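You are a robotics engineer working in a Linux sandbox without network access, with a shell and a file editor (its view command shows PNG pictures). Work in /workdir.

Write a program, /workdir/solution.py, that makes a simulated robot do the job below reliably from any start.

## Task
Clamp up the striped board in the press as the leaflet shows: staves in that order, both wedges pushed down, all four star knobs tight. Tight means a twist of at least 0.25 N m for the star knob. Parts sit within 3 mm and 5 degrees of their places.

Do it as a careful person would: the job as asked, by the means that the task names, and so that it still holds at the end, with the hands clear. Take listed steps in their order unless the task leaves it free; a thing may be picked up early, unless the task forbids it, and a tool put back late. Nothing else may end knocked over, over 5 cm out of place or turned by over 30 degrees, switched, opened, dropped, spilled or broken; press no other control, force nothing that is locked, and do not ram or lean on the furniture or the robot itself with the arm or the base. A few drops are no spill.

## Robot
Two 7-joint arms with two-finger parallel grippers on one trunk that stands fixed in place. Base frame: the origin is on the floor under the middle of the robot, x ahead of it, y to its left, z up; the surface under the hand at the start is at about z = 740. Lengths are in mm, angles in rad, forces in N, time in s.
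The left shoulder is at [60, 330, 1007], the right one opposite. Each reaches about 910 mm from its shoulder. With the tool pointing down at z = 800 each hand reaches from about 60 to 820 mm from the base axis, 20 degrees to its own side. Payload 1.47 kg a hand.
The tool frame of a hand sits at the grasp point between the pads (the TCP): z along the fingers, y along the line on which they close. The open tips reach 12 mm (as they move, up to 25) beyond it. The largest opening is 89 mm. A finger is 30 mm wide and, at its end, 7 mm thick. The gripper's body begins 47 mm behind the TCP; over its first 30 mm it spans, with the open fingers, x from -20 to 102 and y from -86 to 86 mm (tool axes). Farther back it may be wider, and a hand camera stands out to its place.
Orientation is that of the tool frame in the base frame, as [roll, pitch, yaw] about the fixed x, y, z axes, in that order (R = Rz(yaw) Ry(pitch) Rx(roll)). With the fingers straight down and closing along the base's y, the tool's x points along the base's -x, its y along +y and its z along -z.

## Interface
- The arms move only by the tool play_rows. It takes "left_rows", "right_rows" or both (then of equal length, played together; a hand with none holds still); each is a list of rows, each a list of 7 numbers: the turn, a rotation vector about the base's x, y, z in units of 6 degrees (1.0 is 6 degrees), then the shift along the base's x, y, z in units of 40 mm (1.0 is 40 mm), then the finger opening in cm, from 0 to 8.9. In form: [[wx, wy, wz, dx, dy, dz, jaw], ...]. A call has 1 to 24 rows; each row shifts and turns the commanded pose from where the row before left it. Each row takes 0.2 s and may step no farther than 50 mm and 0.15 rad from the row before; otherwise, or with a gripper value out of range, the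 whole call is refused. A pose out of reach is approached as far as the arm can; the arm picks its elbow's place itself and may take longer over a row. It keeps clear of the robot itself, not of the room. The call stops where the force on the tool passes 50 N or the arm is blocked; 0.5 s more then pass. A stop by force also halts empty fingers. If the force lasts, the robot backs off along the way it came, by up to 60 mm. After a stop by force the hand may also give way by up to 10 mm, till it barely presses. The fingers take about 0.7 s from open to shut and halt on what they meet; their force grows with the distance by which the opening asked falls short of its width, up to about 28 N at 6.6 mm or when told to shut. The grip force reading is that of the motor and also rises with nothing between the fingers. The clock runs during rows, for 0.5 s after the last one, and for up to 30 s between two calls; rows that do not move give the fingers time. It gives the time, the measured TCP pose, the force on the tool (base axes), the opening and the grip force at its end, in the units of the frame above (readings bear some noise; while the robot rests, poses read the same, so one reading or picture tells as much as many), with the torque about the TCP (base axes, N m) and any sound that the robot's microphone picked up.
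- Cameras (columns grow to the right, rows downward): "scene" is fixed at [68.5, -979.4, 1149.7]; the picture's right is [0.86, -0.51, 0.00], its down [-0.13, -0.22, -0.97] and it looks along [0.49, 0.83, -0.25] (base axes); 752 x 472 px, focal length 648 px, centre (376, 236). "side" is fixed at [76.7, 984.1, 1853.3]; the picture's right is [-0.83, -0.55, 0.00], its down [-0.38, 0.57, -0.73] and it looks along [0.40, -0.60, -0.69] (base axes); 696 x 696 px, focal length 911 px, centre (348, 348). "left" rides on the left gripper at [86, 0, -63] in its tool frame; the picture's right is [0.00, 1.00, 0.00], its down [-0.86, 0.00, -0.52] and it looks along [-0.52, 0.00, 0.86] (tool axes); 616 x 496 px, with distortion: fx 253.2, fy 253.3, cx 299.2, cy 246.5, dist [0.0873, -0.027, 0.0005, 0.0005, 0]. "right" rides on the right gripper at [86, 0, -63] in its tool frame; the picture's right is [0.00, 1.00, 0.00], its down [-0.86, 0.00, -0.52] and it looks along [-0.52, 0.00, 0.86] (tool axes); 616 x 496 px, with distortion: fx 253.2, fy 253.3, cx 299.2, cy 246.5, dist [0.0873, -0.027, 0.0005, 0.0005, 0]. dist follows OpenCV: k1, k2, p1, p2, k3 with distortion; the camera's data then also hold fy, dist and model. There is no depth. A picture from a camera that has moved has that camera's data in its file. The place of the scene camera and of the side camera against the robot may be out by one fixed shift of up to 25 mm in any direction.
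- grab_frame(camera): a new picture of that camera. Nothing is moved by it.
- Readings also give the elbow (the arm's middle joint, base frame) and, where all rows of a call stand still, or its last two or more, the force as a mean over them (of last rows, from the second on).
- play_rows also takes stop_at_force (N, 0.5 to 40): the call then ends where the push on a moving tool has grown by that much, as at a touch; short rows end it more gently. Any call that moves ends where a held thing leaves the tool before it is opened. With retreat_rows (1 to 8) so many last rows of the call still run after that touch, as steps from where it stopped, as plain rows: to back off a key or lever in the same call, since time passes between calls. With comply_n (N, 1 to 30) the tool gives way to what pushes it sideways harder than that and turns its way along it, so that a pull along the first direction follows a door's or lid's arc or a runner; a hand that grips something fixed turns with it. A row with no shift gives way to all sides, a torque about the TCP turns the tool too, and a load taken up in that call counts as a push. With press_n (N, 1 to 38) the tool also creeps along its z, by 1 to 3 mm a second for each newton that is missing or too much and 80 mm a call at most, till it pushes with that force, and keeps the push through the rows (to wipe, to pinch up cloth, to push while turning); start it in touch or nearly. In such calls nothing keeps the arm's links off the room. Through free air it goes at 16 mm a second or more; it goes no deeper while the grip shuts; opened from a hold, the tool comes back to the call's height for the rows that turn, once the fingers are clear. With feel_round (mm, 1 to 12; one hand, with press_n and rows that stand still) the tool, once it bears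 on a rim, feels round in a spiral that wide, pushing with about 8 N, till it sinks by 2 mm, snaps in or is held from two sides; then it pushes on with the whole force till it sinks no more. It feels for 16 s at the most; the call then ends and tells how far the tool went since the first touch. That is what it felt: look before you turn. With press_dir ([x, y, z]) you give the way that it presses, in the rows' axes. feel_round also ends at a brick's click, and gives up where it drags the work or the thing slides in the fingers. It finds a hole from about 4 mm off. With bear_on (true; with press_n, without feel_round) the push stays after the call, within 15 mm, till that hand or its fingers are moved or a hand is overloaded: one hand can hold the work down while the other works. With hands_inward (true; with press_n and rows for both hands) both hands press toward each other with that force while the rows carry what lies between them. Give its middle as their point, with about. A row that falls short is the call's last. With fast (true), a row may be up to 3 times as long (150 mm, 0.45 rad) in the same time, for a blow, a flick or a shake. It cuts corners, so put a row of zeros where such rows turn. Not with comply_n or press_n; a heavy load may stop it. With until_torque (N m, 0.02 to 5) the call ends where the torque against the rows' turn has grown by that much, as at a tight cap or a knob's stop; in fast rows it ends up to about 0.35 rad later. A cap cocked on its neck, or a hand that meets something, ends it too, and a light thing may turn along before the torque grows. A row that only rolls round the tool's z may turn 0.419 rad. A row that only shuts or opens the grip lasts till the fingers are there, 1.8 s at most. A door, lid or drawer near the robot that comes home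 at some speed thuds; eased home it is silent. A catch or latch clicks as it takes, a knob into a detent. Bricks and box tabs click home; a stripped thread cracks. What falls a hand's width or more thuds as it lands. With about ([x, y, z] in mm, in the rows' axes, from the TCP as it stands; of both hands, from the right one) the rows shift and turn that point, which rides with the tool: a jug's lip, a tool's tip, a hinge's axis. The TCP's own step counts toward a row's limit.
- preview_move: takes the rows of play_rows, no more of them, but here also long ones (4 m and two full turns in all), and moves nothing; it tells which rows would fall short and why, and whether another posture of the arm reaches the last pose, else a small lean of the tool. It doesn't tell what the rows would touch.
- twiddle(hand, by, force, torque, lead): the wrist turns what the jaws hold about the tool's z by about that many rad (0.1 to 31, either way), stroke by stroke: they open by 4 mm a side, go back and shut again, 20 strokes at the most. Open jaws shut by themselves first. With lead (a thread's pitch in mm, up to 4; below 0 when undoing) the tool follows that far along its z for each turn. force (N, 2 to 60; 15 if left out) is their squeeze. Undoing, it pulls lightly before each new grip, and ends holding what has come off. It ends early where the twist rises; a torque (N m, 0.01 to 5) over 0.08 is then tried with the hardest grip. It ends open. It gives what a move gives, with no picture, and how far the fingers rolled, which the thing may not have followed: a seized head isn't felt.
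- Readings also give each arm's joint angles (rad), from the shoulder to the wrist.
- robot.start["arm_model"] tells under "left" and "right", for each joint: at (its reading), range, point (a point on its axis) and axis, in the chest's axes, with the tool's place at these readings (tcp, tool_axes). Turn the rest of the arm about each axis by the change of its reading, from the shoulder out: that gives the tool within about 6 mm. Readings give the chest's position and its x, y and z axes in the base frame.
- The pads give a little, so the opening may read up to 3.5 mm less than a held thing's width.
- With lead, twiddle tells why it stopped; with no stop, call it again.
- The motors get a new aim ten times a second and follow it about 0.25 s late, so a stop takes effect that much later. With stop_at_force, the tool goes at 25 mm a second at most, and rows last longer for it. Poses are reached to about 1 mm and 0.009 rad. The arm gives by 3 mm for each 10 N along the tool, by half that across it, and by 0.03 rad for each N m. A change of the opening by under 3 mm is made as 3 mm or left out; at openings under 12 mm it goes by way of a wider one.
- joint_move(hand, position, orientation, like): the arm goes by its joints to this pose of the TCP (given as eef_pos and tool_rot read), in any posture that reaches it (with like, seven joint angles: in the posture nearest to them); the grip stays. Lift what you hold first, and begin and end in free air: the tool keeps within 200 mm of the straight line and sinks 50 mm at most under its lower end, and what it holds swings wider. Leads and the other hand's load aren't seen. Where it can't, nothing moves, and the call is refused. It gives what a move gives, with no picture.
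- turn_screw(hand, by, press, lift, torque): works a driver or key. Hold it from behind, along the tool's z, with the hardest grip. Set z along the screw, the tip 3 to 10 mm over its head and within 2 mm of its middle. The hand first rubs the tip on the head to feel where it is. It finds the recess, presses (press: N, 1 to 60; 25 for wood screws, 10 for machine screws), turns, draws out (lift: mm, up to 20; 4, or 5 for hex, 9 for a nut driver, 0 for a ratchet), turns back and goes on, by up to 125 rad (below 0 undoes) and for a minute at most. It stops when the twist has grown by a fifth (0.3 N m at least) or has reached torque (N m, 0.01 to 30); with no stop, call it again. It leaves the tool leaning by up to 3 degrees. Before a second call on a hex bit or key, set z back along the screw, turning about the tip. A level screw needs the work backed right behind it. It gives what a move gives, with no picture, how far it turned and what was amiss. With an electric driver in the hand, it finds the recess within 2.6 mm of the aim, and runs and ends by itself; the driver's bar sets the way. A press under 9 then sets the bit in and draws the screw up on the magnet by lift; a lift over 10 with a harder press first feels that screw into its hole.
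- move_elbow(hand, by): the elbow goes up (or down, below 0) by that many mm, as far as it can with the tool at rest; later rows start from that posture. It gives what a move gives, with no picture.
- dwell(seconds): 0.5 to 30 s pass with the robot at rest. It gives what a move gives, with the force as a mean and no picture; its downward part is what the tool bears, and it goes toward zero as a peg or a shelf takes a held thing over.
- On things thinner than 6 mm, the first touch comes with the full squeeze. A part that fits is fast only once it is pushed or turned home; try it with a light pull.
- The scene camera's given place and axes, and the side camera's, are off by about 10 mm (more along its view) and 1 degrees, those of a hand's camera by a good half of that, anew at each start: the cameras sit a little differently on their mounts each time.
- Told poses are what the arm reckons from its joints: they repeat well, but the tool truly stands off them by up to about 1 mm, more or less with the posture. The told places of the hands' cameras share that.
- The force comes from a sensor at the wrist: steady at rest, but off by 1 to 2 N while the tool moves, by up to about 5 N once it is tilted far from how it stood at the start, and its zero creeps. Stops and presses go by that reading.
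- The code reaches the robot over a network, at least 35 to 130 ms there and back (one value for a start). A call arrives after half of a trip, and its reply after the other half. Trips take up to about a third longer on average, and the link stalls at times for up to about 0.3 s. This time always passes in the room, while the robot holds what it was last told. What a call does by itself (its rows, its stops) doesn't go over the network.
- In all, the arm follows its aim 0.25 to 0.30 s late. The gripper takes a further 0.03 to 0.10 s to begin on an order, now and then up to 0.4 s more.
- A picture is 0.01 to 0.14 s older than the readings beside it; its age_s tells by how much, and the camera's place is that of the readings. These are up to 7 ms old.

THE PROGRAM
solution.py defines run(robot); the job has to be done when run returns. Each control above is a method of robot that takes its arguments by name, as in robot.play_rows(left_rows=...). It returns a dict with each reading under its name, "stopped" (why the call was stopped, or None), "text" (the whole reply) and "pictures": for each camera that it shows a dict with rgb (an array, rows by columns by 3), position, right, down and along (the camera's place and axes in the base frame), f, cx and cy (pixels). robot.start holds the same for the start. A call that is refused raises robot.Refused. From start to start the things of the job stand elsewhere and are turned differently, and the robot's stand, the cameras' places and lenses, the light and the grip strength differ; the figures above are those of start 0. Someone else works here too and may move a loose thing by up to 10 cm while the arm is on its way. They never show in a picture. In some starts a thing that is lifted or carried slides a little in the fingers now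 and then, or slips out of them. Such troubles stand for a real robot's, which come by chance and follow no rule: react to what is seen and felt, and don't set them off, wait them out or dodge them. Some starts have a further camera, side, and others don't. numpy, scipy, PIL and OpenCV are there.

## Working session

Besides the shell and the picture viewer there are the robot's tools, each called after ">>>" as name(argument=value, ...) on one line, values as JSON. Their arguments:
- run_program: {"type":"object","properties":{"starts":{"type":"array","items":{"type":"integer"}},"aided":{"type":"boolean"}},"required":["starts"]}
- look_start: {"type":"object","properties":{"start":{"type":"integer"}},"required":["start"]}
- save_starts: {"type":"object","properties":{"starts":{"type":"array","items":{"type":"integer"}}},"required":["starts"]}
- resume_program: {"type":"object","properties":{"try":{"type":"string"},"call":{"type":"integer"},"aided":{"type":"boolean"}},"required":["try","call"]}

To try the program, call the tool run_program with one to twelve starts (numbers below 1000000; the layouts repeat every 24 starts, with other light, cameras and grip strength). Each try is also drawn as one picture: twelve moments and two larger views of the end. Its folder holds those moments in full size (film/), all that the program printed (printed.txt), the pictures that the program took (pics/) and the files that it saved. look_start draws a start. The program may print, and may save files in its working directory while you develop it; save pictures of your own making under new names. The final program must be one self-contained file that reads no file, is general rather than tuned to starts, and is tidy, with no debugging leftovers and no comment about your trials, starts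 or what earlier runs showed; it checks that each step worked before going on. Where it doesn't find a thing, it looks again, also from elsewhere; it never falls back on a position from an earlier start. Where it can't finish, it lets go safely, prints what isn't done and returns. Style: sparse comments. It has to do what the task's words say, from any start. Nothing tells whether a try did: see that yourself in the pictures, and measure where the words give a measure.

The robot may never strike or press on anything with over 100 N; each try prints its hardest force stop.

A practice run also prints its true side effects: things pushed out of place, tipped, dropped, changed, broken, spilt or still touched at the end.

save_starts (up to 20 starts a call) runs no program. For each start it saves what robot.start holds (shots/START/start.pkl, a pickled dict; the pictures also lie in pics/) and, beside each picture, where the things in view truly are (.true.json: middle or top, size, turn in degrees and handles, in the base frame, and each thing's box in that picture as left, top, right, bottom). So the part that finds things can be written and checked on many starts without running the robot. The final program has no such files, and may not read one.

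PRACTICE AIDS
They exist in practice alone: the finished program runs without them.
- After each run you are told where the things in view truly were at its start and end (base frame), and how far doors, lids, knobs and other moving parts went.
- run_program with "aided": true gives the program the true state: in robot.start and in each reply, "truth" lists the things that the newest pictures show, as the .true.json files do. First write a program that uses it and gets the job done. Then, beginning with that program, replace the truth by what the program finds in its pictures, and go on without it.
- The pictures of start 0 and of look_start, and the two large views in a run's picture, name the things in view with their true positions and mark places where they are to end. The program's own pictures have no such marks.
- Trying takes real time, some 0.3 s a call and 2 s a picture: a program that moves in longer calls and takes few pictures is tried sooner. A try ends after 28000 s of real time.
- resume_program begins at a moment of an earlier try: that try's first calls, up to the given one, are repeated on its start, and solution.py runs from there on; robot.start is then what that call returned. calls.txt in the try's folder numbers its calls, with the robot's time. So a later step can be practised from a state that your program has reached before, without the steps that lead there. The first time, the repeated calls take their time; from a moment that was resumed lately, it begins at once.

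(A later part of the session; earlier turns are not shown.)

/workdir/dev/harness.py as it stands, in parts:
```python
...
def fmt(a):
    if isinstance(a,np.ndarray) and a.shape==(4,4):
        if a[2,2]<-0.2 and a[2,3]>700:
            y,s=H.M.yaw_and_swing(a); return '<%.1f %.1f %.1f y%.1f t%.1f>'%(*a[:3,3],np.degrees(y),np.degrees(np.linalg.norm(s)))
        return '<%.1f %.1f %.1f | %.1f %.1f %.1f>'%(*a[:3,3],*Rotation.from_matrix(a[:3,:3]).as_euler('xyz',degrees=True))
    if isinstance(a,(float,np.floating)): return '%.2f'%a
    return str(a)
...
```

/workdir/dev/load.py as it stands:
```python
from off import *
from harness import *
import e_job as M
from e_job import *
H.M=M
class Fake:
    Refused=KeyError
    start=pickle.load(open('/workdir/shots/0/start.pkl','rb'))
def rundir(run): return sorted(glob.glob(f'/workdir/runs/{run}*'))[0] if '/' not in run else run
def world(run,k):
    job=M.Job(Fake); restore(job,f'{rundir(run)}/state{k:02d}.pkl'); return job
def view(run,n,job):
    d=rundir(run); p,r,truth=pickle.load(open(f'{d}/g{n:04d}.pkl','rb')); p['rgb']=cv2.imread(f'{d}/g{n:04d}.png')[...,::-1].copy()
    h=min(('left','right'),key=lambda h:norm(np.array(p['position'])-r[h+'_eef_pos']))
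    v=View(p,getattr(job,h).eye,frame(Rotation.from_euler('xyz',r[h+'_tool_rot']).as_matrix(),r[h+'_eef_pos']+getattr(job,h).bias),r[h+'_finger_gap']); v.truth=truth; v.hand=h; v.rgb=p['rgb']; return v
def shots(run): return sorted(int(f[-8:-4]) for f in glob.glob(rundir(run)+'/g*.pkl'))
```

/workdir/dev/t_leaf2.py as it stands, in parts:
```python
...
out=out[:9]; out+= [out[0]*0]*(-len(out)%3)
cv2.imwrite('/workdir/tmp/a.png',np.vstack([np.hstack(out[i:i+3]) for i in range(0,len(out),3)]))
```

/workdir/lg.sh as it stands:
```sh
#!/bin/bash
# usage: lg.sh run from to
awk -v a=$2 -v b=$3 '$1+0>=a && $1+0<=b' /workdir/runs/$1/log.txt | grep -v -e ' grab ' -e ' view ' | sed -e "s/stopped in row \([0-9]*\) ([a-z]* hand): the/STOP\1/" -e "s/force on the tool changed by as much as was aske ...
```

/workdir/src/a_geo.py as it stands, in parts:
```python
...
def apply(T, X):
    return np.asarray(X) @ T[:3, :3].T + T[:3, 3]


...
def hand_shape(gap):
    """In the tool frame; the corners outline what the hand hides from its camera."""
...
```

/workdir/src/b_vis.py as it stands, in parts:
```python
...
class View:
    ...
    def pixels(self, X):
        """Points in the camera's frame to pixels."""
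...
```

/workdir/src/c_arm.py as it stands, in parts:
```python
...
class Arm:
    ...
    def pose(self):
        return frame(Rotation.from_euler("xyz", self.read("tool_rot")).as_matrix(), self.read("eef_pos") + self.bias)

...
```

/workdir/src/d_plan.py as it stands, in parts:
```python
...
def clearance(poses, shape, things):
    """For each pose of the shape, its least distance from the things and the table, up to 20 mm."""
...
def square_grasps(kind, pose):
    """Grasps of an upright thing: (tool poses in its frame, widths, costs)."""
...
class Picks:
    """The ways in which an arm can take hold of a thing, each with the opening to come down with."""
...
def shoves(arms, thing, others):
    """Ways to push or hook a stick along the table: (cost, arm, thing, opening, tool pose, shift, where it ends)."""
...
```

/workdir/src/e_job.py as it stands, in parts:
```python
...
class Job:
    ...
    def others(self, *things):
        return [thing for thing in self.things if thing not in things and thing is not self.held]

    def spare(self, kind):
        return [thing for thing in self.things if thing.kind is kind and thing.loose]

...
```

>>> run_program(starts=[121,123,129,130,132,133,134,135,136,137,138,140], aided=true)

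```text
start 121: the program ran to its end; ended at 1030 s after 763 calls; force stops 0; side effects: press knob is still touched; picture: runs/019_start121/film.png
truly, at the start (base frame, mm): walnut stave middle [717.0, 355.0, 751.0], turned -100.0 degrees; ash stave middle [800.0, 278.0, 751.0], turned -78.0 degrees; padauk stave middle [551.0, 350.0, 751.0], turned -90.0 degrees; walnut stave middle [648.0, 358.0, 751.0], turned -89.0 degrees; padauk stave middle [393.0, 165.0, 751.0], turned 57.0 degrees; ash stave middle [600.0, 416.0, 751.0], turned -86.0 degrees; walnut stave middle [439.0, -277.0, 751.0], turned 77.0 degrees; yellow wedge middle [802.0, -434.0, 765.0], turned -130.0 degrees; blue clamping bar middle [703.0, -159.0, 751.0], turned 131.0 degrees; yellow wedge middle [914.0, -245.0, 765.0], turned 151.0 degrees; blue clamping bar middle [383.0, -24.0, 751.0], turned 66.0 degrees; star knob middle [641.0, -327.0, 771.0], turned -80.0 degrees; star knob middle [653.0, -396.0, 771.0], turned -80.0 degrees; star knob middle [710.0, -315.0, 771.0], turned -80.0 degrees; star knob middle [722.0, -384.0, 771.0], turned -80.0 degrees; cell cover middle [440.0, -860.0, 751.0], turned -90.0 degrees
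truly, at the end (base frame, mm): walnut stave middle [721.0, 49.0, 769.0], turned 90.0 degrees; ash stave middle [617.0, 50.0, 769.0], turned -90.0 degrees; padauk stave middle [674.0, 50.0, 769.0], turned -90.0 degrees; walnut stave middle [657.0, 50.0, 769.0], turned -90.0 degrees; padauk stave middle [640.0, 50.0, 769.0], turned 90.0 degrees; ash stave middle [697.0, 49.0, 769.0], turned -90.0 degrees; walnut stave middle [593.0, 51.0, 769.0], turned 90.0 degrees; yellow wedge middle [568.0, 9.0, 783.0], turned -90.0 degrees; blue clamping bar middle [648.0, 145.0, 791.0], turned 90.0 degrees; yellow wedge middle [568.0, 93.0, 783.0], turned -90.0 degrees; blue clamping bar middle [648.0, -44.0, 791.0], turned 90.0 degrees; star knob middle [641.0, -327.0, 771.0], turned -80.0 degrees; star knob middle [653.0, -396.0, 771.0], turned -80.0 degrees; star knob middle [710.0, -315.0, 771.0], turned -80.0 degrees; star knob middle [546.0, -44.0, 830.0], turned -119.0 degrees; knob holder middle [635.0, -364.0, 755.0], turned -80.0 degrees
11 the bar slipped out; 12 the bar slipped out; 13 the knob slipped out; 13 the knob did not go onto its stud; 13 the knob did not go onto its stud; 13 the knob did not go onto its stud; 13 the knob did not go onto its stud; 13 the knob did not go onto its stud; 13 the knob did not go onto its stud;

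start 123: the program ran to its end; ended at 448 s after 296 calls; force stops 0; side effects: none; picture: runs/019_start123/film.png
truly, at the start (base frame, mm): walnut stave middle [725.0, 481.0, 751.0], turned -103.0 degrees; ash stave middle [886.0, 529.0, 751.0], turned 80.0 degrees; padauk stave middle [382.0, 416.0, 751.0], turned -44.0 degrees; walnut stave middle [644.0, 415.0, 751.0], turned 102.0 degrees; padauk stave middle [493.0, 486.0, 751.0], turned -89.0 degrees; ash stave middle [562.0, 511.0, 751.0], turned 99.0 degrees; walnut stave middle [376.0, -11.0, 751.0], turned -89.0 degrees; yellow wedge middle [862.0, -166.0, 765.0], turned 38.0 degrees; blue clamping bar middle [671.0, -35.0, 751.0], turned -94.0 degrees; yellow wedge middle [868.0, -259.0, 765.0], turned 7.0 degrees; blue clamping bar middle [645.0, -89.0, 751.0], turned -90.0 degrees; star knob middle [690.0, -190.0, 771.0], turned -90.0 degrees; star knob middle [690.0, -260.0, 771.0], turned -90.0 degrees; star knob middle [760.0, -190.0, 771.0], turned -90.0 degrees; star knob middle [760.0, -260.0, 771.0], turned -90.0 degrees; cell cover middle [440.0, -760.0, 751.0], turned -90.0 degrees
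truly, at the end (base frame, mm): walnut stave middle [721.0, 151.0, 769.0], turned -90.0 degrees; ash stave middle [617.0, 150.0, 769.0], turned -90.0 degrees; padauk stave middle [640.0, 150.0, 769.0], turned -90.0 degrees; walnut stave middle [657.0, 149.0, 769.0], turned 90.0 degrees; padauk stave middle [674.0, 149.0, 769.0], turned -90.0 degrees; ash stave middle [697.0, 149.0, 769.0], turned 90.0 degrees; walnut stave middle [593.0, 150.0, 769.0], turned -90.0 degrees; yellow wedge middle [862.0, -166.0, 765.0], turned 38.0 degrees; blue clamping bar middle [671.0, -35.0, 751.0], turned -94.0 degrees; yellow wedge middle [917.0, -186.0, 752.0], turned -30.0 degrees; blue clamping bar middle [645.0, -89.0, 751.0], turned -90.0 degrees; star knob middle [690.0, -190.0, 771.0], turned -90.0 degrees; star knob middle [690.0, -260.0, 771.0], turned -90.0 degrees; star knob middle [760.0, -190.0, 771.0], turned -90.0 degrees; star knob middle [760.0, -260.0, 771.0], turned -90.0 degrees; knob holder middle [677.0, -225.0, 755.0], turned -90.0 degrees
8 the wedge slipped out; 8 the wedge cannot be reached; 8 the wedge cannot be reached; 8 the wedge cannot be reached; 8 the wedge cannot be reached; 8 the wedge cannot be reached; 8 the wedge cannot be reached;

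start 129: the program ran to its end; ended at 1103 s after 739 calls; force stops 0; side effects: none; picture: runs/019_start129/film.png
truly, at the start (base frame, mm): walnut stave middle [769.0, 321.0, 751.0], turned -108.0 degrees; ash stave middle [913.0, 337.0, 751.0], turned -48.0 degrees; padauk stave middle [390.0, 222.0, 751.0], turned 77.0 degrees; walnut stave middle [608.0, 341.0, 751.0], turned 97.0 degrees; padauk stave middle [505.0, 350.0, 751.0], turned -90.0 degrees; ash stave middle [463.0, 156.0, 751.0], turned -91.0 degrees; walnut stave middle [408.0, -229.0, 751.0], turned 152.0 degrees; yellow wedge middle [438.0, -88.0, 765.0], turned -83.0 degrees; blue clamping bar middle [635.0, -134.0, 751.0], turned -92.0 degrees; yellow wedge middle [679.0, -213.0, 765.0], turned 108.0 degrees; blue clamping bar middle [603.0, -490.0, 751.0], turned 53.0 degrees; star knob middle [690.0, -290.0, 771.0], turned -90.0 degrees; star knob middle [690.0, -360.0, 771.0], turned -90.0 degrees; star knob middle [760.0, -290.0, 771.0], turned -90.0 degrees; star knob middle [760.0, -360.0, 771.0], turned -90.0 degrees; knob holder middle [677.0, -325.0, 755.0], turned -90.0 degrees
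truly, at the end (base frame, mm): walnut stave middle [721.0, 50.0, 769.0], turned 90.0 degrees; ash stave middle [617.0, 49.0, 769.0], turned -90.0 degrees; padauk stave middle [640.0, 51.0, 769.0], turned -90.0 degrees; walnut stave middle [657.0, 49.0, 769.0], turned 90.0 degrees; padauk stave middle [674.0, 48.0, 769.0], turned -90.0 degrees; ash stave middle [697.0, 49.0, 769.0], turned -90.0 degrees; walnut stave middle [593.0, 50.0, 769.0], turned 90.0 degrees; yellow wedge middle [568.0, 93.0, 783.0], turned -90.0 degrees; blue clamping bar middle [648.0, -44.0, 791.0], turned -90.0 degrees; yellow wedge middle [568.0, 9.0, 783.0], turned -90.0 degrees; blue clamping bar middle [647.0, 144.0, 791.0], turned 90.0 degrees; star knob middle [745.0, 145.0, 820.0], turned -126.0 degrees; star knob middle [549.0, 145.0, 820.0], turned -18.0 degrees; star knob middle [745.0, -45.0, 820.0], turned 0.0 degrees; star knob middle [549.0, -45.0, 820.0], turned 92.0 degrees; cell cover middle [440.0, -860.0, 751.0], turned -90.0 degrees
8 the wedge slipped out; 9 the wedge did not go into its slot; 9 the wedge slipped out; 9 the wedge slipped out; done

start 130: the program ran to its end; ended at 1698 s after 1010 calls; force stops 0; side effects: none; picture: runs/019_start130/film.png
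truly, at the start (base frame, mm): walnut stave middle [710.0, 305.0, 751.0], turned -92.0 degrees; ash stave middle [754.0, 279.0, 751.0], turned -90.0 degrees; padauk stave middle [563.0, 423.0, 751.0], turned -122.0 degrees; walnut stave middle [900.0, 337.0, 751.0], turned 94.0 degrees; padauk stave middle [380.0, 139.0, 751.0], turned 91.0 degrees; ash stave middle [569.0, 189.0, 751.0], turned 21.0 degrees; walnut stave middle [379.0, -337.0, 751.0], turned -23.0 degrees; yellow wedge middle [892.0, -388.0, 765.0], turned -76.0 degrees; blue clamping bar middle [584.0, -174.0, 751.0], turned -102.0 degrees; yellow wedge middle [461.0, -96.0, 765.0], turned -62.0 degrees; blue clamping bar middle [676.0, -253.0, 751.0], turned -86.0 degrees; star knob middle [691.0, -326.0, 771.0], turned -90.0 degrees; star knob middle [690.0, -396.0, 771.0], turned -90.0 degrees; star knob middle [761.0, -327.0, 771.0], turned -90.0 degrees; star knob middle [760.0, -397.0, 771.0], turned -90.0 degrees
truly, at the end (base frame, mm): walnut stave middle [657.0, -1.0, 769.0], turned -90.0 degrees; ash stave middle [617.0, -1.0, 769.0], turned 90.0 degrees; padauk stave middle [674.0, 0.0, 769.0], turned 90.0 degrees; walnut stave middle [593.0, 0.0, 769.0], turned 90.0 degrees; padauk stave middle [640.0, -1.0, 769.0], turned 90.0 degrees; ash stave middle [697.0, -1.0, 769.0], turned 90.0 degrees; walnut stave middle [721.0, 0.0, 769.0], turned -90.0 degrees; yellow wedge middle [568.0, 43.0, 783.0], turned -90.0 degrees; blue clamping bar middle [648.0, -94.0, 791.0], turned -90.0 degrees; yellow wedge middle [568.0, -42.0, 783.0], turned -90.0 degrees; blue clamping bar middle [648.0, 95.0, 791.0], turned 90.0 degrees; star knob middle [745.0, -95.0, 820.0], turned -169.0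 degrees; star knob middle [549.0, 95.0, 820.0], turned 12.0 degrees; star knob middle [585.0, -231.0, 754.0], turned 13.0 degrees; star knob middle [549.0, -95.0, 820.0], turned 80.0 degrees; knob holder middle [678.0, -361.0, 755.0], turned -90.0 degrees
10 the hand fell short; 12 the bar slipped out; 12 the bar slipped out; 13 the knob slipped out; 19 the knob slipped out; 21 no knob was found; failed in 21 put on a back knob

start 132: the program ran to its end; ended at 978 s after 642 calls; force stops 0; side effects: none; picture: runs/019_start132/film.png
truly, at the start (base frame, mm): walnut stave middle [622.0, 154.0, 751.0], turned 2.0 degrees; ash stave middle [838.0, 355.0, 751.0], turned 17.0 degrees; padauk stave middle [357.0, 313.0, 751.0], turned 174.0 degrees; walnut stave middle [665.0, 324.0, 751.0], turned -86.0 degrees; padauk stave middle [380.0, 117.0, 751.0], turned -103.0 degrees; ash stave middle [608.0, 315.0, 751.0], turned -91.0 degrees; walnut stave middle [411.0, -408.0, 751.0], turned -84.0 degrees; yellow wedge middle [465.0, -126.0, 765.0], turned -45.0 degrees; blue clamping bar middle [637.0, -195.0, 751.0], turned -84.0 degrees; yellow wedge middle [352.0, -104.0, 765.0], turned 47.0 degrees; blue clamping bar middle [698.0, -275.0, 751.0], turned -97.0 degrees; star knob middle [732.0, -373.0, 771.0], turned -76.0 degrees; star knob middle [750.0, -440.0, 771.0], turned -76.0 degrees; star knob middle [800.0, -355.0, 771.0], turned -76.0 degrees; star knob middle [818.0, -423.0, 771.0], turned -76.0 degrees
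truly, at the end (base frame, mm): walnut stave middle [593.0, 0.0, 769.0], turned -90.0 degrees; ash stave middle [617.0, 0.0, 769.0], turned -90.0 degrees; padauk stave middle [640.0, 1.0, 769.0], turned 90.0 degrees; walnut stave middle [721.0, -1.0, 769.0], turned -90.0 degrees; padauk stave middle [674.0, 0.0, 769.0], turned 90.0 degrees; ash stave middle [697.0, 0.0, 769.0], turned -90.0 degrees; walnut stave middle [657.0, 0.0, 769.0], turned -90.0 degrees; yellow wedge middle [568.0, -41.0, 783.0], turned -90.0 degrees; blue clamping bar middle [648.0, 95.0, 791.0], turned -90.0 degrees; yellow wedge middle [568.0, 43.0, 783.0], turned -90.0 degrees; blue clamping bar middle [648.0, -95.0, 791.0], turned -90.0 degrees; star knob middle [549.0, -95.0, 820.0], turned -41.0 degrees; star knob middle [549.0, 95.0, 820.0], turned 90.0 degrees; star knob middle [745.0, -95.0, 820.0], turned 0.0 degrees; star knob middle [745.0, 95.0, 820.0], turned -10.0 degrees; cell cover middle [440.0, -910.0, 751.0], turned -90.0 degrees
8 the wedge slipped out; 9 the wedge slipped out; 9 the fingers did not close on the wedge; done

start 133: the program ran to its end; ended at 1061 s after 670 calls; force stops 0; side effects: none; picture: runs/019_start133/film.png
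truly, at the start (base frame, mm): walnut stave middle [704.0, 338.0, 751.0], turned -85.0 degrees; ash stave middle [821.0, 435.0, 751.0], turned -94.0 degrees; padauk stave middle [524.0, 433.0, 751.0], turned -93.0 degrees; walnut stave middle [658.0, 350.0, 751.0], turned -90.0 degrees; padauk stave middle [428.0, 280.0, 751.0], turned 72.0 degrees; ash stave middle [593.0, 388.0, 751.0], turned -102.0 degrees; walnut stave middle [351.0, -165.0, 751.0], turned 142.0 degrees; yellow wedge middle [581.0, -129.0, 765.0], turned -110.0 degrees; blue clamping bar middle [850.0, -305.0, 751.0], turned -2.0 degrees; yellow wedge middle [635.0, -395.0, 765.0], turned -98.0 degrees; blue clamping bar middle [692.0, -190.0, 751.0], turned -85.0 degrees; star knob middle [663.0, -264.0, 771.0], turned -88.0 degrees; star knob middle [665.0, -334.0, 771.0], turned -88.0 degrees; star knob middle [733.0, -262.0, 771.0], turned -88.0 degrees; star knob middle [735.0, -332.0, 771.0], turned -88.0 degrees; cell cover middle [440.0, -860.0, 751.0], turned -90.0 degrees
truly, at the end (base frame, mm): walnut stave middle [721.0, 48.0, 769.0], turned 90.0 degrees; ash stave middle [617.0, 51.0, 769.0], turned -90.0 degrees; padauk stave middle [674.0, 50.0, 769.0], turned 90.0 degrees; walnut stave middle [657.0, 48.0, 769.0], turned -90.0 degrees; padauk stave middle [640.0, 49.0, 769.0], turned 90.0 degrees; ash stave middle [697.0, 49.0, 769.0], turned -90.0 degrees; walnut stave middle [593.0, 50.0, 769.0], turned 90.0 degrees; yellow wedge middle [568.0, 92.0, 783.0], turned -90.0 degrees; blue clamping bar middle [646.0, 145.0, 791.0], turned -89.0 degrees; yellow wedge middle [568.0, 9.0, 783.0], turned -90.0 degrees; blue clamping bar middle [648.0, -45.0, 791.0], turned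 -90.0 degrees; star knob middle [745.0, 145.0, 820.0], turned 131.0 degrees; star knob middle [745.0, -45.0, 820.0], turned 50.0 degrees; star knob middle [549.0, 145.0, 820.0], turned 140.0 degrees; star knob middle [549.0, -45.0, 820.0], turned 37.0 degrees; cell cover middle [440.0, -860.0, 751.0], turned -90.0 degrees
11 the fingers did not close on the bar; 12 the bar slipped out; 13 the knob slipped out; 19 the knob slipped out; done

start 134: the program ran to its end; ended at 1843 s after 1226 calls; force stops 0; side effects: none; picture: runs/019_start134/film.png
truly, at the start (base frame, mm): walnut stave middle [756.0, 400.0, 751.0], turned -90.0 degrees; ash stave middle [878.0, 486.0, 751.0], turned 42.0 degrees; padauk stave middle [731.0, 263.0, 751.0], turned 1.0 degrees; walnut stave middle [660.0, 532.0, 751.0], turned 83.0 degrees; padauk stave middle [560.0, 403.0, 751.0], turned -109.0 degrees; ash stave middle [447.0, 381.0, 751.0], turned -70.0 degrees; walnut stave middle [428.0, -67.0, 751.0], turned -17.0 degrees; yellow wedge middle [896.0, -258.0, 765.0], turned 115.0 degrees; blue clamping bar middle [497.0, 133.0, 751.0], turned 155.0 degrees; yellow wedge middle [715.0, -106.0, 765.0], turned 15.0 degrees; blue clamping bar middle [732.0, -416.0, 751.0], turned -68.0 degrees; star knob middle [646.0, -217.0, 771.0], turned -75.0 degrees; star knob middle [664.0, -285.0, 771.0], turned -75.0 degrees; star knob middle [713.0, -199.0, 771.0], turned -75.0 degrees; star knob middle [732.0, -266.0, 771.0], turned -75.0 degrees; knob holder middle [643.0, -254.0, 755.0], turned -75.0 degrees
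truly, at the end (base frame, mm): walnut stave middle [771.0, 99.0, 769.0], turned 90.0 degrees; ash stave middle [667.0, 100.0, 769.0], turned -90.0 degrees; padauk stave middle [690.0, 99.0, 769.0], turned 90.0 degrees; walnut stave middle [707.0, 101.0, 769.0], turned 90.0 degrees; padauk stave middle [724.0, 100.0, 769.0], turned -90.0 degrees; ash stave middle [747.0, 100.0, 769.0], turned -90.0 degrees; walnut stave middle [643.0, 100.0, 769.0], turned -90.0 degrees; yellow wedge middle [618.0, 142.0, 783.0], turned -90.0 degrees; blue clamping bar middle [697.0, 196.0, 791.0], turned -90.0 degrees; yellow wedge middle [618.0, 58.0, 783.0], turned -90.0 degrees; blue clamping bar middle [698.0, 5.0, 791.0], turned -90.0 degrees; star knob middle [795.0, 5.0, 820.0], turned -90.0 degrees; star knob middle [455.0, -1.0, 758.0], turned 180.0 degrees; star knob middle [599.0, 5.0, 820.0], turned 109.0 degrees; star knob middle [599.0, 195.0, 820.0], turned -80.0 degrees; cell cover middle [490.0, -810.0, 751.0], turned -90.0 degrees
5 the fingers did not close on the padauk; 5 the stave came down on something; 13 the knob slipped out; 13 the fingers did not close on the knob; 15 the knob slipped out; 19 the knob slipped out; 21 no knob could be picked up; failed in 21 put on a back knob

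start 135: the program ran to its end; ended at 1091 s after 729 calls; force stops 0; side effects: none; picture: runs/019_start135/film.png
truly, at the start (base frame, mm): walnut stave middle [706.0, 400.0, 751.0], turned -90.0 degrees; ash stave middle [752.0, 380.0, 751.0], turned -88.0 degrees; padauk stave middle [814.0, 381.0, 751.0], turned -90.0 degrees; walnut stave middle [657.0, 416.0, 751.0], turned 89.0 degrees; padauk stave middle [387.0, 424.0, 751.0], turned -23.0 degrees; ash stave middle [603.0, 405.0, 751.0], turned -89.0 degrees; walnut stave middle [489.0, -228.0, 751.0], turned -86.0 degrees; yellow wedge middle [776.0, -80.0, 765.0], turned -74.0 degrees; blue clamping bar middle [426.0, -144.0, 751.0], turned 172.0 degrees; yellow wedge middle [841.0, -369.0, 765.0], turned 155.0 degrees; blue clamping bar middle [650.0, -136.0, 751.0], turned -89.0 degrees; star knob middle [680.0, -229.0, 771.0], turned -90.0 degrees; star knob middle [680.0, -299.0, 771.0], turned -90.0 degrees; star knob middle [750.0, -228.0, 771.0], turned -90.0 degrees; star knob middle [750.0, -298.0, 771.0], turned -90.0 degrees; knob holder middle [668.0, -264.0, 755.0], turned -90.0 degrees
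truly, at the end (base frame, mm): walnut stave middle [657.0, 100.0, 769.0], turned 90.0 degrees; ash stave middle [617.0, 99.0, 769.0], turned -90.0 degrees; padauk stave middle [640.0, 101.0, 769.0], turned -90.0 degrees; walnut stave middle [721.0, 99.0, 769.0], turned 90.0 degrees; padauk stave middle [674.0, 100.0, 769.0], turned -90.0 degrees; ash stave middle [697.0, 99.0, 769.0], turned 90.0 degrees; walnut stave middle [593.0, 100.0, 769.0], turned -90.0 degrees; yellow wedge middle [568.0, 59.0, 783.0], turned -90.0 degrees; blue clamping bar middle [648.0, 195.0, 791.0], turned -90.0 degrees; yellow wedge middle [568.0, 143.0, 783.0], turned -90.0 degrees; blue clamping bar middle [647.0, 5.0, 791.0], turned -90.0 degrees; star knob middle [745.0, 195.0, 820.0], turned 22.0 degrees; star knob middle [549.0, 195.0, 820.0], turned 54.0 degrees; star knob middle [745.0, 5.0, 820.0], turned 1.0 degrees; star knob middle [549.0, 5.0, 820.0], turned -41.0 degrees; cell cover middle [440.0, -810.0, 751.0], turned -90.0 degrees
2 the fingers did not close on the ash; 4 the walnut slipped out; 6 the ash slipped out; 8 the wedge slipped out; 9 the wedge slipped out; done

start 136: the program ran to its end; ended at 1020 s after 694 calls; force stops 0; side effects: none; picture: runs/019_start136/film.png
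truly, at the start (base frame, mm): walnut stave middle [706.0, 350.0, 751.0], turned -90.0 degrees; ash stave middle [780.0, 284.0, 751.0], turned 105.0 degrees; padauk stave middle [525.0, 314.0, 751.0], turned -102.0 degrees; walnut stave middle [660.0, 356.0, 751.0], turned 93.0 degrees; padauk stave middle [426.0, 338.0, 751.0], turned -102.0 degrees; ash stave middle [604.0, 350.0, 751.0], turned -90.0 degrees; walnut stave middle [618.0, -485.0, 751.0], turned 5.0 degrees; yellow wedge middle [812.0, -168.0, 765.0], turned 168.0 degrees; blue clamping bar middle [432.0, -46.0, 751.0], turned 156.0 degrees; yellow wedge middle [511.0, -297.0, 765.0], turned -46.0 degrees; blue clamping bar middle [630.0, -189.0, 751.0], turned -104.0 degrees; star knob middle [709.0, -289.0, 771.0], turned -90.0 degrees; star knob middle [709.0, -359.0, 771.0], turned -90.0 degrees; star knob middle [779.0, -289.0, 771.0], turned -90.0 degrees; star knob middle [779.0, -359.0, 771.0], turned -90.0 degrees; knob holder middle [696.0, -324.0, 755.0], turned -90.0 degrees
truly, at the end (base frame, mm): walnut stave middle [657.0, 50.0, 769.0], turned -90.0 degrees; ash stave middle [617.0, 50.0, 769.0], turned 90.0 degrees; padauk stave middle [674.0, 50.0, 769.0], turned -90.0 degrees; walnut stave middle [721.0, 50.0, 769.0], turned 90.0 degrees; padauk stave middle [640.0, 50.0, 769.0], turned 90.0 degrees; ash stave middle [697.0, 50.0, 769.0], turned -90.0 degrees; walnut stave middle [593.0, 50.0, 769.0], turned 90.0 degrees; yellow wedge middle [568.0, 93.0, 783.0], turned -90.0 degrees; blue clamping bar middle [646.0, 145.0, 791.0], turned 90.0 degrees; yellow wedge middle [568.0, 9.0, 783.0], turned -90.0 degrees; blue clamping bar middle [648.0, -44.0, 791.0], turned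 -90.0 degrees; star knob middle [745.0, 145.0, 820.0], turned -72.0 degrees; star knob middle [549.0, -45.0, 820.0], turned 79.0 degrees; star knob middle [745.0, -45.0, 820.0], turned -118.0 degrees; star knob middle [549.0, 145.0, 820.0], turned 29.0 degrees; cell cover middle [440.0, -860.0, 751.0], turned -90.0 degrees
0 the press was not found; 12 the bar slipped out; 13 the knob slipped out; 19 the knob slipped out; done

start 137: the program ran to its end; ended at 637 s after 434 calls; force stops 0; side effects: none; picture: runs/019_start137/film.png
truly, at the start (base frame, mm): walnut stave middle [692.0, 441.0, 751.0], turned -89.0 degrees; ash stave middle [843.0, 421.0, 751.0], turned -59.0 degrees; padauk stave middle [430.0, 203.0, 751.0], turned 177.0 degrees; walnut stave middle [409.0, 412.0, 751.0], turned -166.0 degrees; padauk stave middle [392.0, 298.0, 751.0], turned -17.0 degrees; ash stave middle [635.0, 373.0, 751.0], turned -95.0 degrees; walnut stave middle [384.0, -159.0, 751.0], turned 87.0 degrees; yellow wedge middle [392.0, 25.0, 765.0], turned -69.0 degrees; blue clamping bar middle [710.0, -108.0, 751.0], turned -85.0 degrees; yellow wedge middle [483.0, -27.0, 765.0], turned -146.0 degrees; blue clamping bar middle [748.0, -456.0, 751.0], turned 69.0 degrees; star knob middle [724.0, -260.0, 771.0], turned -104.0 degrees; star knob middle [707.0, -328.0, 771.0], turned -104.0 degrees; star knob middle [792.0, -277.0, 771.0], turned -104.0 degrees; star knob middle [775.0, -345.0, 771.0], turned -104.0 degrees
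truly, at the end (base frame, mm): walnut stave middle [721.0, 50.0, 769.0], turned 90.0 degrees; ash stave middle [617.0, 50.0, 769.0], turned 90.0 degrees; padauk stave middle [674.0, 49.0, 769.0], turned 90.0 degrees; walnut stave middle [657.0, 49.0, 769.0], turned -90.0 degrees; padauk stave middle [640.0, 49.0, 769.0], turned -90.0 degrees; ash stave middle [697.0, 49.0, 769.0], turned -90.0 degrees; walnut stave middle [593.0, 50.0, 769.0], turned 90.0 degrees; yellow wedge middle [568.0, 92.0, 783.0], turned -90.0 degrees; blue clamping bar middle [710.0, -108.0, 751.0], turned -85.0 degrees; yellow wedge middle [568.0, 7.0, 783.0], turned -90.0 degrees; blue clamping bar middle [648.0, -45.0, 791.0], turned 90.0 degrees; star knob middle [724.0, -260.0, 771.0], turned -104.0 degrees; star knob middle [707.0, -328.0, 771.0], turned -104.0 degrees; star knob middle [792.0, -277.0, 771.0], turned -104.0 degrees; star knob middle [775.0, -345.0, 771.0], turned -104.0 degrees; knob holder middle [703.0, -291.0, 755.0], turned -104.0 degrees
4 the walnut slipped out; 12 the bar cannot be reached; 12 the bar cannot be reached; 12 the bar cannot be reached; 12 the bar cannot be reached; 12 the bar cannot be reached; 12 the bar cannot be reached; 12 the bar cannot be reached;

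start 138: the program ran to its end; ended at 847 s after 582 calls; force stops 0; side effects: none; picture: runs/019_start138/film.png
truly, at the start (base frame, mm): walnut stave middle [703.0, 387.0, 751.0], turned -95.0 degrees; ash stave middle [761.0, 430.0, 751.0], turned -87.0 degrees; padauk stave middle [493.0, 444.0, 751.0], turned -100.0 degrees; walnut stave middle [637.0, 384.0, 751.0], turned -84.0 degrees; padauk stave middle [382.0, 184.0, 751.0], turned 82.0 degrees; ash stave middle [569.0, 436.0, 751.0], turned -95.0 degrees; walnut stave middle [537.0, -406.0, 751.0], turned -6.0 degrees; yellow wedge middle [850.0, -281.0, 765.0], turned 65.0 degrees; blue clamping bar middle [407.0, -11.0, 751.0], turned 63.0 degrees; yellow wedge middle [879.0, -206.0, 765.0], turned 3.0 degrees; blue clamping bar middle [720.0, -105.0, 751.0], turned -75.0 degrees; star knob middle [658.0, -224.0, 771.0], turned -95.0 degrees; star knob middle [652.0, -294.0, 771.0], turned -95.0 degrees; star knob middle [728.0, -231.0, 771.0], turned -95.0 degrees; star knob middle [721.0, -300.0, 771.0], turned -95.0 degrees; cell cover middle [440.0, -810.0, 751.0], turned -90.0 degrees
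truly, at the end (base frame, mm): walnut stave middle [721.0, 100.0, 769.0], turned -90.0 degrees; ash stave middle [617.0, 100.0, 769.0], turned -90.0 degrees; padauk stave middle [674.0, 99.0, 769.0], turned -90.0 degrees; walnut stave middle [657.0, 99.0, 769.0], turned -90.0 degrees; padauk stave middle [640.0, 99.0, 769.0], turned 90.0 degrees; ash stave middle [697.0, 99.0, 769.0], turned -90.0 degrees; walnut stave middle [593.0, 100.0, 769.0], turned 90.0 degrees; yellow wedge middle [568.0, 58.0, 783.0], turned -90.0 degrees; blue clamping bar middle [647.0, 195.0, 791.0], turned 90.0 degrees; yellow wedge middle [568.0, 142.0, 783.0], turned -90.0 degrees; blue clamping bar middle [648.0, 5.0, 791.0], turned -90.0 degrees; star knob middle [549.0, 195.0, 820.0], turned -110.0 degrees; star knob middle [745.0, 195.0, 820.0], turned -61.0 degrees; star knob middle [549.0, 5.0, 820.0], turned 131.0 degrees; star knob middle [745.0, 5.0, 820.0], turned -70.0 degrees; cell cover middle [440.0, -810.0, 751.0], turned -90.0 degrees
8 the wedge slipped out; 9 the wedge slipped out; done

start 140: the program ran to its end; ended at 1759 s after 1117 calls; force stops 0; side effects: none; picture: runs/019_start140/film.png
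truly, at the start (base frame, mm): walnut stave middle [388.0, 143.0, 751.0], turned 83.0 degrees; ash stave middle [815.0, 466.0, 751.0], turned 118.0 degrees; padauk stave middle [548.0, 408.0, 751.0], turned -89.0 degrees; walnut stave middle [671.0, 371.0, 751.0], turned -85.0 degrees; padauk stave middle [467.0, 532.0, 751.0], turned -75.0 degrees; ash stave middle [600.0, 421.0, 751.0], turned -84.0 degrees; walnut stave middle [409.0, -274.0, 751.0], turned 82.0 degrees; yellow wedge middle [916.0, -241.0, 765.0], turned -81.0 degrees; blue clamping bar middle [661.0, -81.0, 751.0], turned 93.0 degrees; yellow wedge middle [558.0, -145.0, 765.0], turned 42.0 degrees; blue clamping bar middle [719.0, -183.0, 751.0], turned -91.0 degrees; star knob middle [679.0, -282.0, 771.0], turned -107.0 degrees; star knob middle [659.0, -349.0, 771.0], turned -107.0 degrees; star knob middle [746.0, -302.0, 771.0], turned -107.0 degrees; star knob middle [726.0, -369.0, 771.0], turned -107.0 degrees; cell cover middle [440.0, -810.0, 751.0], turned -90.0 degrees
truly, at the end (base frame, mm): walnut stave middle [657.0, 100.0, 769.0], turned 90.0 degrees; ash stave middle [617.0, 101.0, 769.0], turned 90.0 degrees; padauk stave middle [674.0, 100.0, 769.0], turned 90.0 degrees; walnut stave middle [721.0, 100.0, 769.0], turned -90.0 degrees; padauk stave middle [640.0, 99.0, 769.0], turned -90.0 degrees; ash stave middle [697.0, 100.0, 769.0], turned -90.0 degrees; walnut stave middle [593.0, 101.0, 769.0], turned 90.0 degrees; yellow wedge middle [568.0, 142.0, 783.0], turned -90.0 degrees; blue clamping bar middle [648.0, 195.0, 791.0], turned 90.0 degrees; yellow wedge middle [568.0, 59.0, 783.0], turned -90.0 degrees; blue clamping bar middle [647.0, 6.0, 791.0], turned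 -90.0 degrees; star knob middle [549.0, 195.0, 820.0], turned -110.0 degrees; star knob middle [745.0, 5.0, 820.0], turned -89.0 degrees; star knob middle [261.0, 278.0, 758.0], turned 153.0 degrees; star knob middle [549.0, 5.0, 820.0], turned 50.0 degrees; cell cover middle [440.0, -810.0, 751.0], turned -90.0 degrees
13 the knob slipped out; 15 the knob slipped out; 19 the knob slipped out; 21 no knob could be picked up; failed in 21 put on a back knob
```

```bash
cd /workdir; ./lg.sh 019_start137 395 440 | grep -v ' \. ' | head -30; grep -A12 EXC runs/019_start130/log.txt | head -30;  grep -A14 EXC runs/019_start134/log.txt | tail -3; grep -A14 EXC runs/019_start140/log.txt | tail -3
```

```text
 395 573.7 touch 0.00 [0.1 0.4 0.3]
 396 577.9 pressed -0.10 [-0.8 0.6 1.5]
 397 578.8 travel left 862.40 0 <571.1 7.5 857.5 y-0.0 t0.0>
 401 583.0 settle [-0.1 -0.4 -0.1] [ 0. -0.2 -0.5]
 402 585.9 touch 0.10 [-0.2 0.2 0.8]
 403 590.0 pressed -0.10 [-0.2 0.6 1.4]
 404 591.0 travel left 862.40 0 <571.1 91.5 857.5 y-0.0 t0.0>
 407 594.1 settle [ 0.3 0.1 -0.3] [ 0. -0.2 -0.2]
 408 597.0 touch -0.20 [-0.1 0.3 1.5]
 409 600.8 pressed -0.30 [-0.7 1. 2.7]
 410 601.9 STEP 11 lay a bar
 410 601.9 plan right bar True 2.98 <747.4 -456.0 751.0 | 0.0 0.0 158.7> <767.8 -463.9 770.7 y-21.3 t8.0> 52.00 <647.1 -45.6 791.0 | 0.0 0.0 -0.0>
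 410 601.9 travel left 1000.00 0 <410.0 610.0 1000.0 y34.4 t0.0>
 412 607.5 travel right 1000.00 0 <763.3 -462.2 867.4 y-21.3 t8.0>
 415 613.4 update bar 0.97 <747.9 -455.9 751.0 | 0.0 0.0 158.7> [0.5 0.1 0. ]
 420 617.8 settle [-0.2 0.2 -0.2] [ 0.4 -0.3 0.2]
 422 620.7 gap 29.90 30.00
 423 621.9 travel right 860.10 0 <668.6 -45.6 860.1 y-0.0 t7.9>
 427 626.8 hold 0.86 <0.0 -0.1 -0.0 | 0.0 0.0 -0.0> 0.93 <0.3 -0.1 1.4 | 0.0 -0.1 -0.2> slid
 427 626.8 local press 0.88 140.13 <-0.1 0.2 0.0 | 0.0 0.0 0.1>
 429 628.5 settle [-0.4 -0.2 -0.1] [0.3 0.1 0.1]
 430 633.5 lower [ 0.8 -0. 0.9]
 434 637.0 confirm bar 0.91 0.95 [ 0.6 0.1 -0.2] 0.01
 434 637.0 STEP 12 lay a bar
 434 637.0 TROUBLE the bar cannot be reached
 434 637.0 STEP 12 lay a bar
 434 637.0 TROUBLE the bar cannot be reached
 434 637.0 STEP 12 lay a bar
 434 637.0 TROUBLE the bar cannot be reached
 434 637.0 STEP 12 lay a bar
1010 1698.5 EXC Traceback (most recent call last):
  File "solution.py", line 16, in run
    try: step(); break
         ~~~~^^
  File "/workdir/src/e_job.py", line 593, in start_knob
    arm = self.take(KNOB, goals)
  File "/workdir/src/e_job.py", line 288, in take
    self.search(kind)
    ~~~~~~~~~~~^^^^^^
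  File "/workdir/src/e_job.py", line 196, in search
    views += self.overview(arm)
             ~~~~~~~~~~~~~^^^^^
  File "/workdir/src/e_job.py", line 100, in overview
  File "/workdir/src/e_job.py", line 100, in overview
    return [self.look_from(arm, x, y, 250, 0, tilt) for x, y, tilt in stands]
            ~~~~~~~~~~~~~~^^^^^^^^^^^^^^^^^^^^^^^^^
  File "/workdir/src/e_job.py", line 175, in look_round
    views = [self.look_from(arm, x, y, 170, np.degrees(bearing) + yaw, 15) for yaw in yaws]
             ~~~~~~~~~~~~~~^^^^^^^^^^^^^^^^^^^^^^^^^^^^^^^^^^^^^^^^^^^^^^^
```

```bash
cd /workdir/dev; cat > t_137.py <<'E'
from load import *
j=world('019_start137',12)
for t in j.things: print(t.kind.name,fmt(t.pose),t.loose)
b=j.spare(BAR)[0]
for arm in j.arms:
    p=Picks(arm,b,j.others(b)); print(arm.side,len(p.costs))
poses,widths,costs=square_grasps(BAR,b.pose)
for o in j.others(b):
    c=clearance(b.pose@poses,hand_shape(37),[o]); print(o.kind.name,c.max().round(1),end='; ')
print(shoves(j.arms,b,j.others(b)))
E
timeout 200 python t_137.py
```

```text
press <730.1 49.4 740.0 | 0.0 0.0 -0.0> False
leaflet <849.8 62.2 740.0 | 0.0 0.0 0.0> False
holder <701.9 -290.1 750.0 | 0.0 0.0 165.9> True
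walnut <721.1 49.4 769.0 | 0.0 0.0 90.0> False
walnut <593.1 49.4 769.0 | 0.0 0.0 90.0> False
ash <697.1 49.4 769.0 | 0.0 0.0 90.0> False
ash <617.1 49.4 769.0 | 0.0 0.0 90.0> False
padauk <640.1 49.4 769.0 | 0.0 0.0 90.0> False
padauk <674.1 49.4 769.0 | 0.0 0.0 90.0> False
bar <647.1 -45.6 791.0 | 0.0 0.0 -0.0> False
bar <709.9 -109.2 751.0 | 0.0 0.0 4.8> True
wedge <568.1 7.5 783.0 | 0.0 0.0 -0.0> False
wedge <568.1 91.5 783.0 | 0.0 0.0 -0.0> False
knob <773.6 -344.2 771.0 | 0.0 0.0 17.3> True
knob <705.4 -327.1 771.0 | 0.0 0.0 16.5> True
knob <722.6 -259.1 771.0 | 0.0 0.0 16.1> True
knob <790.6 -276.2 771.0 | 0.0 0.0 18.0> True
walnut <657.1 49.4 769.0 | 0.0 0.0 90.0> False
left 0
right 0
press 2.5; leaflet 14.6; holder 14.6; walnut 14.6; walnut 14.6; ash 14.6; ash 14.6; padauk 14.6; padauk 14.6; bar 12.1; wedge 14.6; wedge 14.6; knob 14.6; knob 14.6; knob 14.6; knob 14.6; walnut 14.6; []
```

View /workdir/runs/019_start137/v0434.jpg

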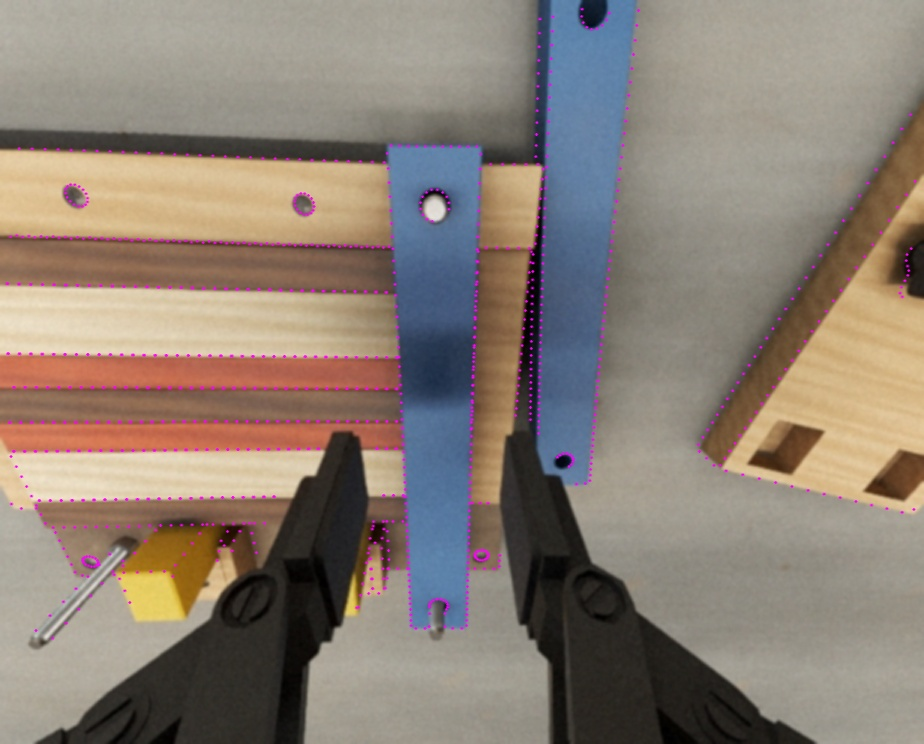

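```bash
cd /workdir; n=$(grep -m1 'STEP 13' runs/019_start121/log.txt | awk '{print $1}'); ./lg.sh 019_start121 $n 640 | grep -v -e ' \. ' -e travel -e settle | cut -c1-170 | head -50
```

```text
 438 665.8 confirm bar 0.95 0.95 [ 0.7 -0.3 0.5] 0.00
 438 665.8 STEP 13 put on a front knob
 438 665.8 plan right knob True 0.23 <721.5 -383.3 771.0 | 0.0 0.0 39.6> <721.5 -383.3 788.2 y29.6 t0.0> 58.00 <549.6 -45.0 828.0 | 0.0 0.0 0.0>
 443 676.4 update holder 0.79 <634.9 -363.7 750.0 | 0.0 0.0 9.9> [ 0.2 -0.6 0. ]
 443 676.4 update knob 0.77 <640.6 -327.0 771.0 | 0.0 0.0 -19.4> [ 0.2 -0.1 0. ]
 443 676.4 update knob 0.80 <709.8 -314.9 771.0 | 0.0 0.0 40.0> [ 0.1 -0.1 0. ]
 443 676.4 update knob 0.82 <721.8 -384.4 771.0 | 0.0 0.0 39.8> [ 0.3 -1.1 0. ]
 443 676.4 update knob 0.77 <652.5 -396.4 771.0 | 0.0 0.0 39.5> [ 0.2 -0.1 0. ]
 448 683.3 gap 36.80 38.00
 450 685.6 FORCED DROP 16
 452 691.9 TROUBLE the knob slipped out
 452 691.9 STEP 13 put on a front knob
 452 691.9 dropped knob <549.5 -45.3 841.5 | -0.1 0.1 150.0>
 462 704.0 located knob 0.56 <545.4 -43.2 824.2 | -20.4 -12.3 -148.1>
 462 704.0 plan right knob True -0.57 <545.4 -43.2 824.2 | -20.4 -12.3 -148.1> <551.4 -46.5 840.0 y-60.3 t23.7> 58.00 <549.6 -45.0 828.0 | 0.0 0.0 0.0>
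 465 709.9 update knob 0.52 <545.6 -43.2 824.2 | -20.4 -12.3 -148.2> [ 0.2 -0. 0. ]
 471 717.1 gap 38.70 38.00
 476 726.6 hold 0.00 <0.0 0.0 0.0 | 0.0 0.0 0.0> 0.00 <0.0 0.0 0.0 | 0.0 0.0 0.0> slid
 476 726.6 local press 0.76 298.58 <0.1 -0.1 0.0 | 0.0 0.0 -0.2>
 480 731.0 lower [ 0.2 0.2 13.6]
 482 733.5 lower [ 0.2 0.2 13.6]
 486 737.7 lower [ 0.7 0.7 13.4]
 491 743.2 lower [ 0.5 0.6 13.5]
 494 746.7 lower [ 0.3 0.5 13.4]
 497 750.0 lower [ 0.8 0.4 13.5]
 502 755.2 lower [ 0.1 -0.1 13.5]
 504 757.7 lower [ 0.7 0. 13.6]
 509 762.6 lower [ 0.1 -0.3 13.5]
 514 767.4 lower [ 0.4 0.2 13.5]
 517 770.4 lower [ 0.5 0. 13.6]
 519 772.5 lower [-0.3 -0.5 13.5]
 521 775.0 lower [ 0.4 0.3 13.4]
 521 775.0 TROUBLE the knob did not go onto its stud
 521 775.0 STEP 13 put on a front knob
 526 778.8 hold 0.30 <0.7 -1.2 -0.0 | 0.0 0.0 53.5> 0.35 <0.2 -1.4 -2.8 | 8.1 -8.0 44.5> 
 526 778.8 local press 0.78 292.98 <-0.2 0.0 0.0 | 0.0 0.0 -0.1>
 528 781.5 lower [ 0.2 0.5 13.3]
 531 784.8 lower [ 0.5 0.6 13.4]
 533 787.2 lower [ 0.2 0.3 13.5]
 536 790.6 lower [ 0.3 0.3 13.7]
 539 794.0 lower [ 0.1 0.6 13.5]
 544 800.3 lower [ 0.1 -0.2 13.3]
 546 802.8 lower [ 0.5 0. 13.5]
 550 807.1 lower [ 0.4 0.3 13.3]
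 552 809.6 lower [-0. 0.4 13.6]
 555 812.7 lower [ 0.3 0.5 13.3]
 558 815.9 lower [ 0.5 0.6 13.7]
 561 819.3 lower [ 0.5 0.2 13.4]
 565 823.5 lower [ 0.4 -0.1 13.4]
 565 823.5 TROUBLE the knob did not go onto its stud
```

```bash
cd /workdir/dev; cat > show.py <<'E'
"""show.py run n1 n2 ... [crop x y z size] : montage of raw pictures, cropped round a point"""
from load import *
run=sys.argv[1]; a=sys.argv[2:]; j=world(run,1); P=None
if 'at' in a: i=a.index('at'); P=np.array(list(map(float,a[i+1:i+4]))); S=int(a[i+4]) if len(a)>i+4 else 80; a=a[:i]
out=[]
for n in map(int,a):
    v=view(run,n,j); im=v.rgb[...,::-1]
    if P is not None:
        u,w=v.pixels(apply(inv(v.pose),P)); im=cv2.resize(cv2.getRectSubPix(np.ascontiguousarray(im),(2*S,2*S),(float(u),float(w))),(400,400),interpolation=cv2.INTER_CUBIC)
    im=im.copy(); cv2.putText(im,str(n),(5,20),0,.6,(0,0,255),2); out.append(im)
k=4 if P is not None else 3; k=min(k,len(out)); out+=[out[0]*0]*(-len(out)%k)
cv2.imwrite('/workdir/tmp/a.png',np.vstack([np.hstack(out[i:i+k]) for i in range(0,len(out),k)]))
E
grep grab ../runs/019_start121/log.txt | awk '$1>450 && $1<530{printf "%s ",$1}'; python show.py 019_start121 456 459 462 465 476 526 at 546 -44 825 60 2>&1 | tail -1
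```

```text
456 459 462 465 476 526 
```

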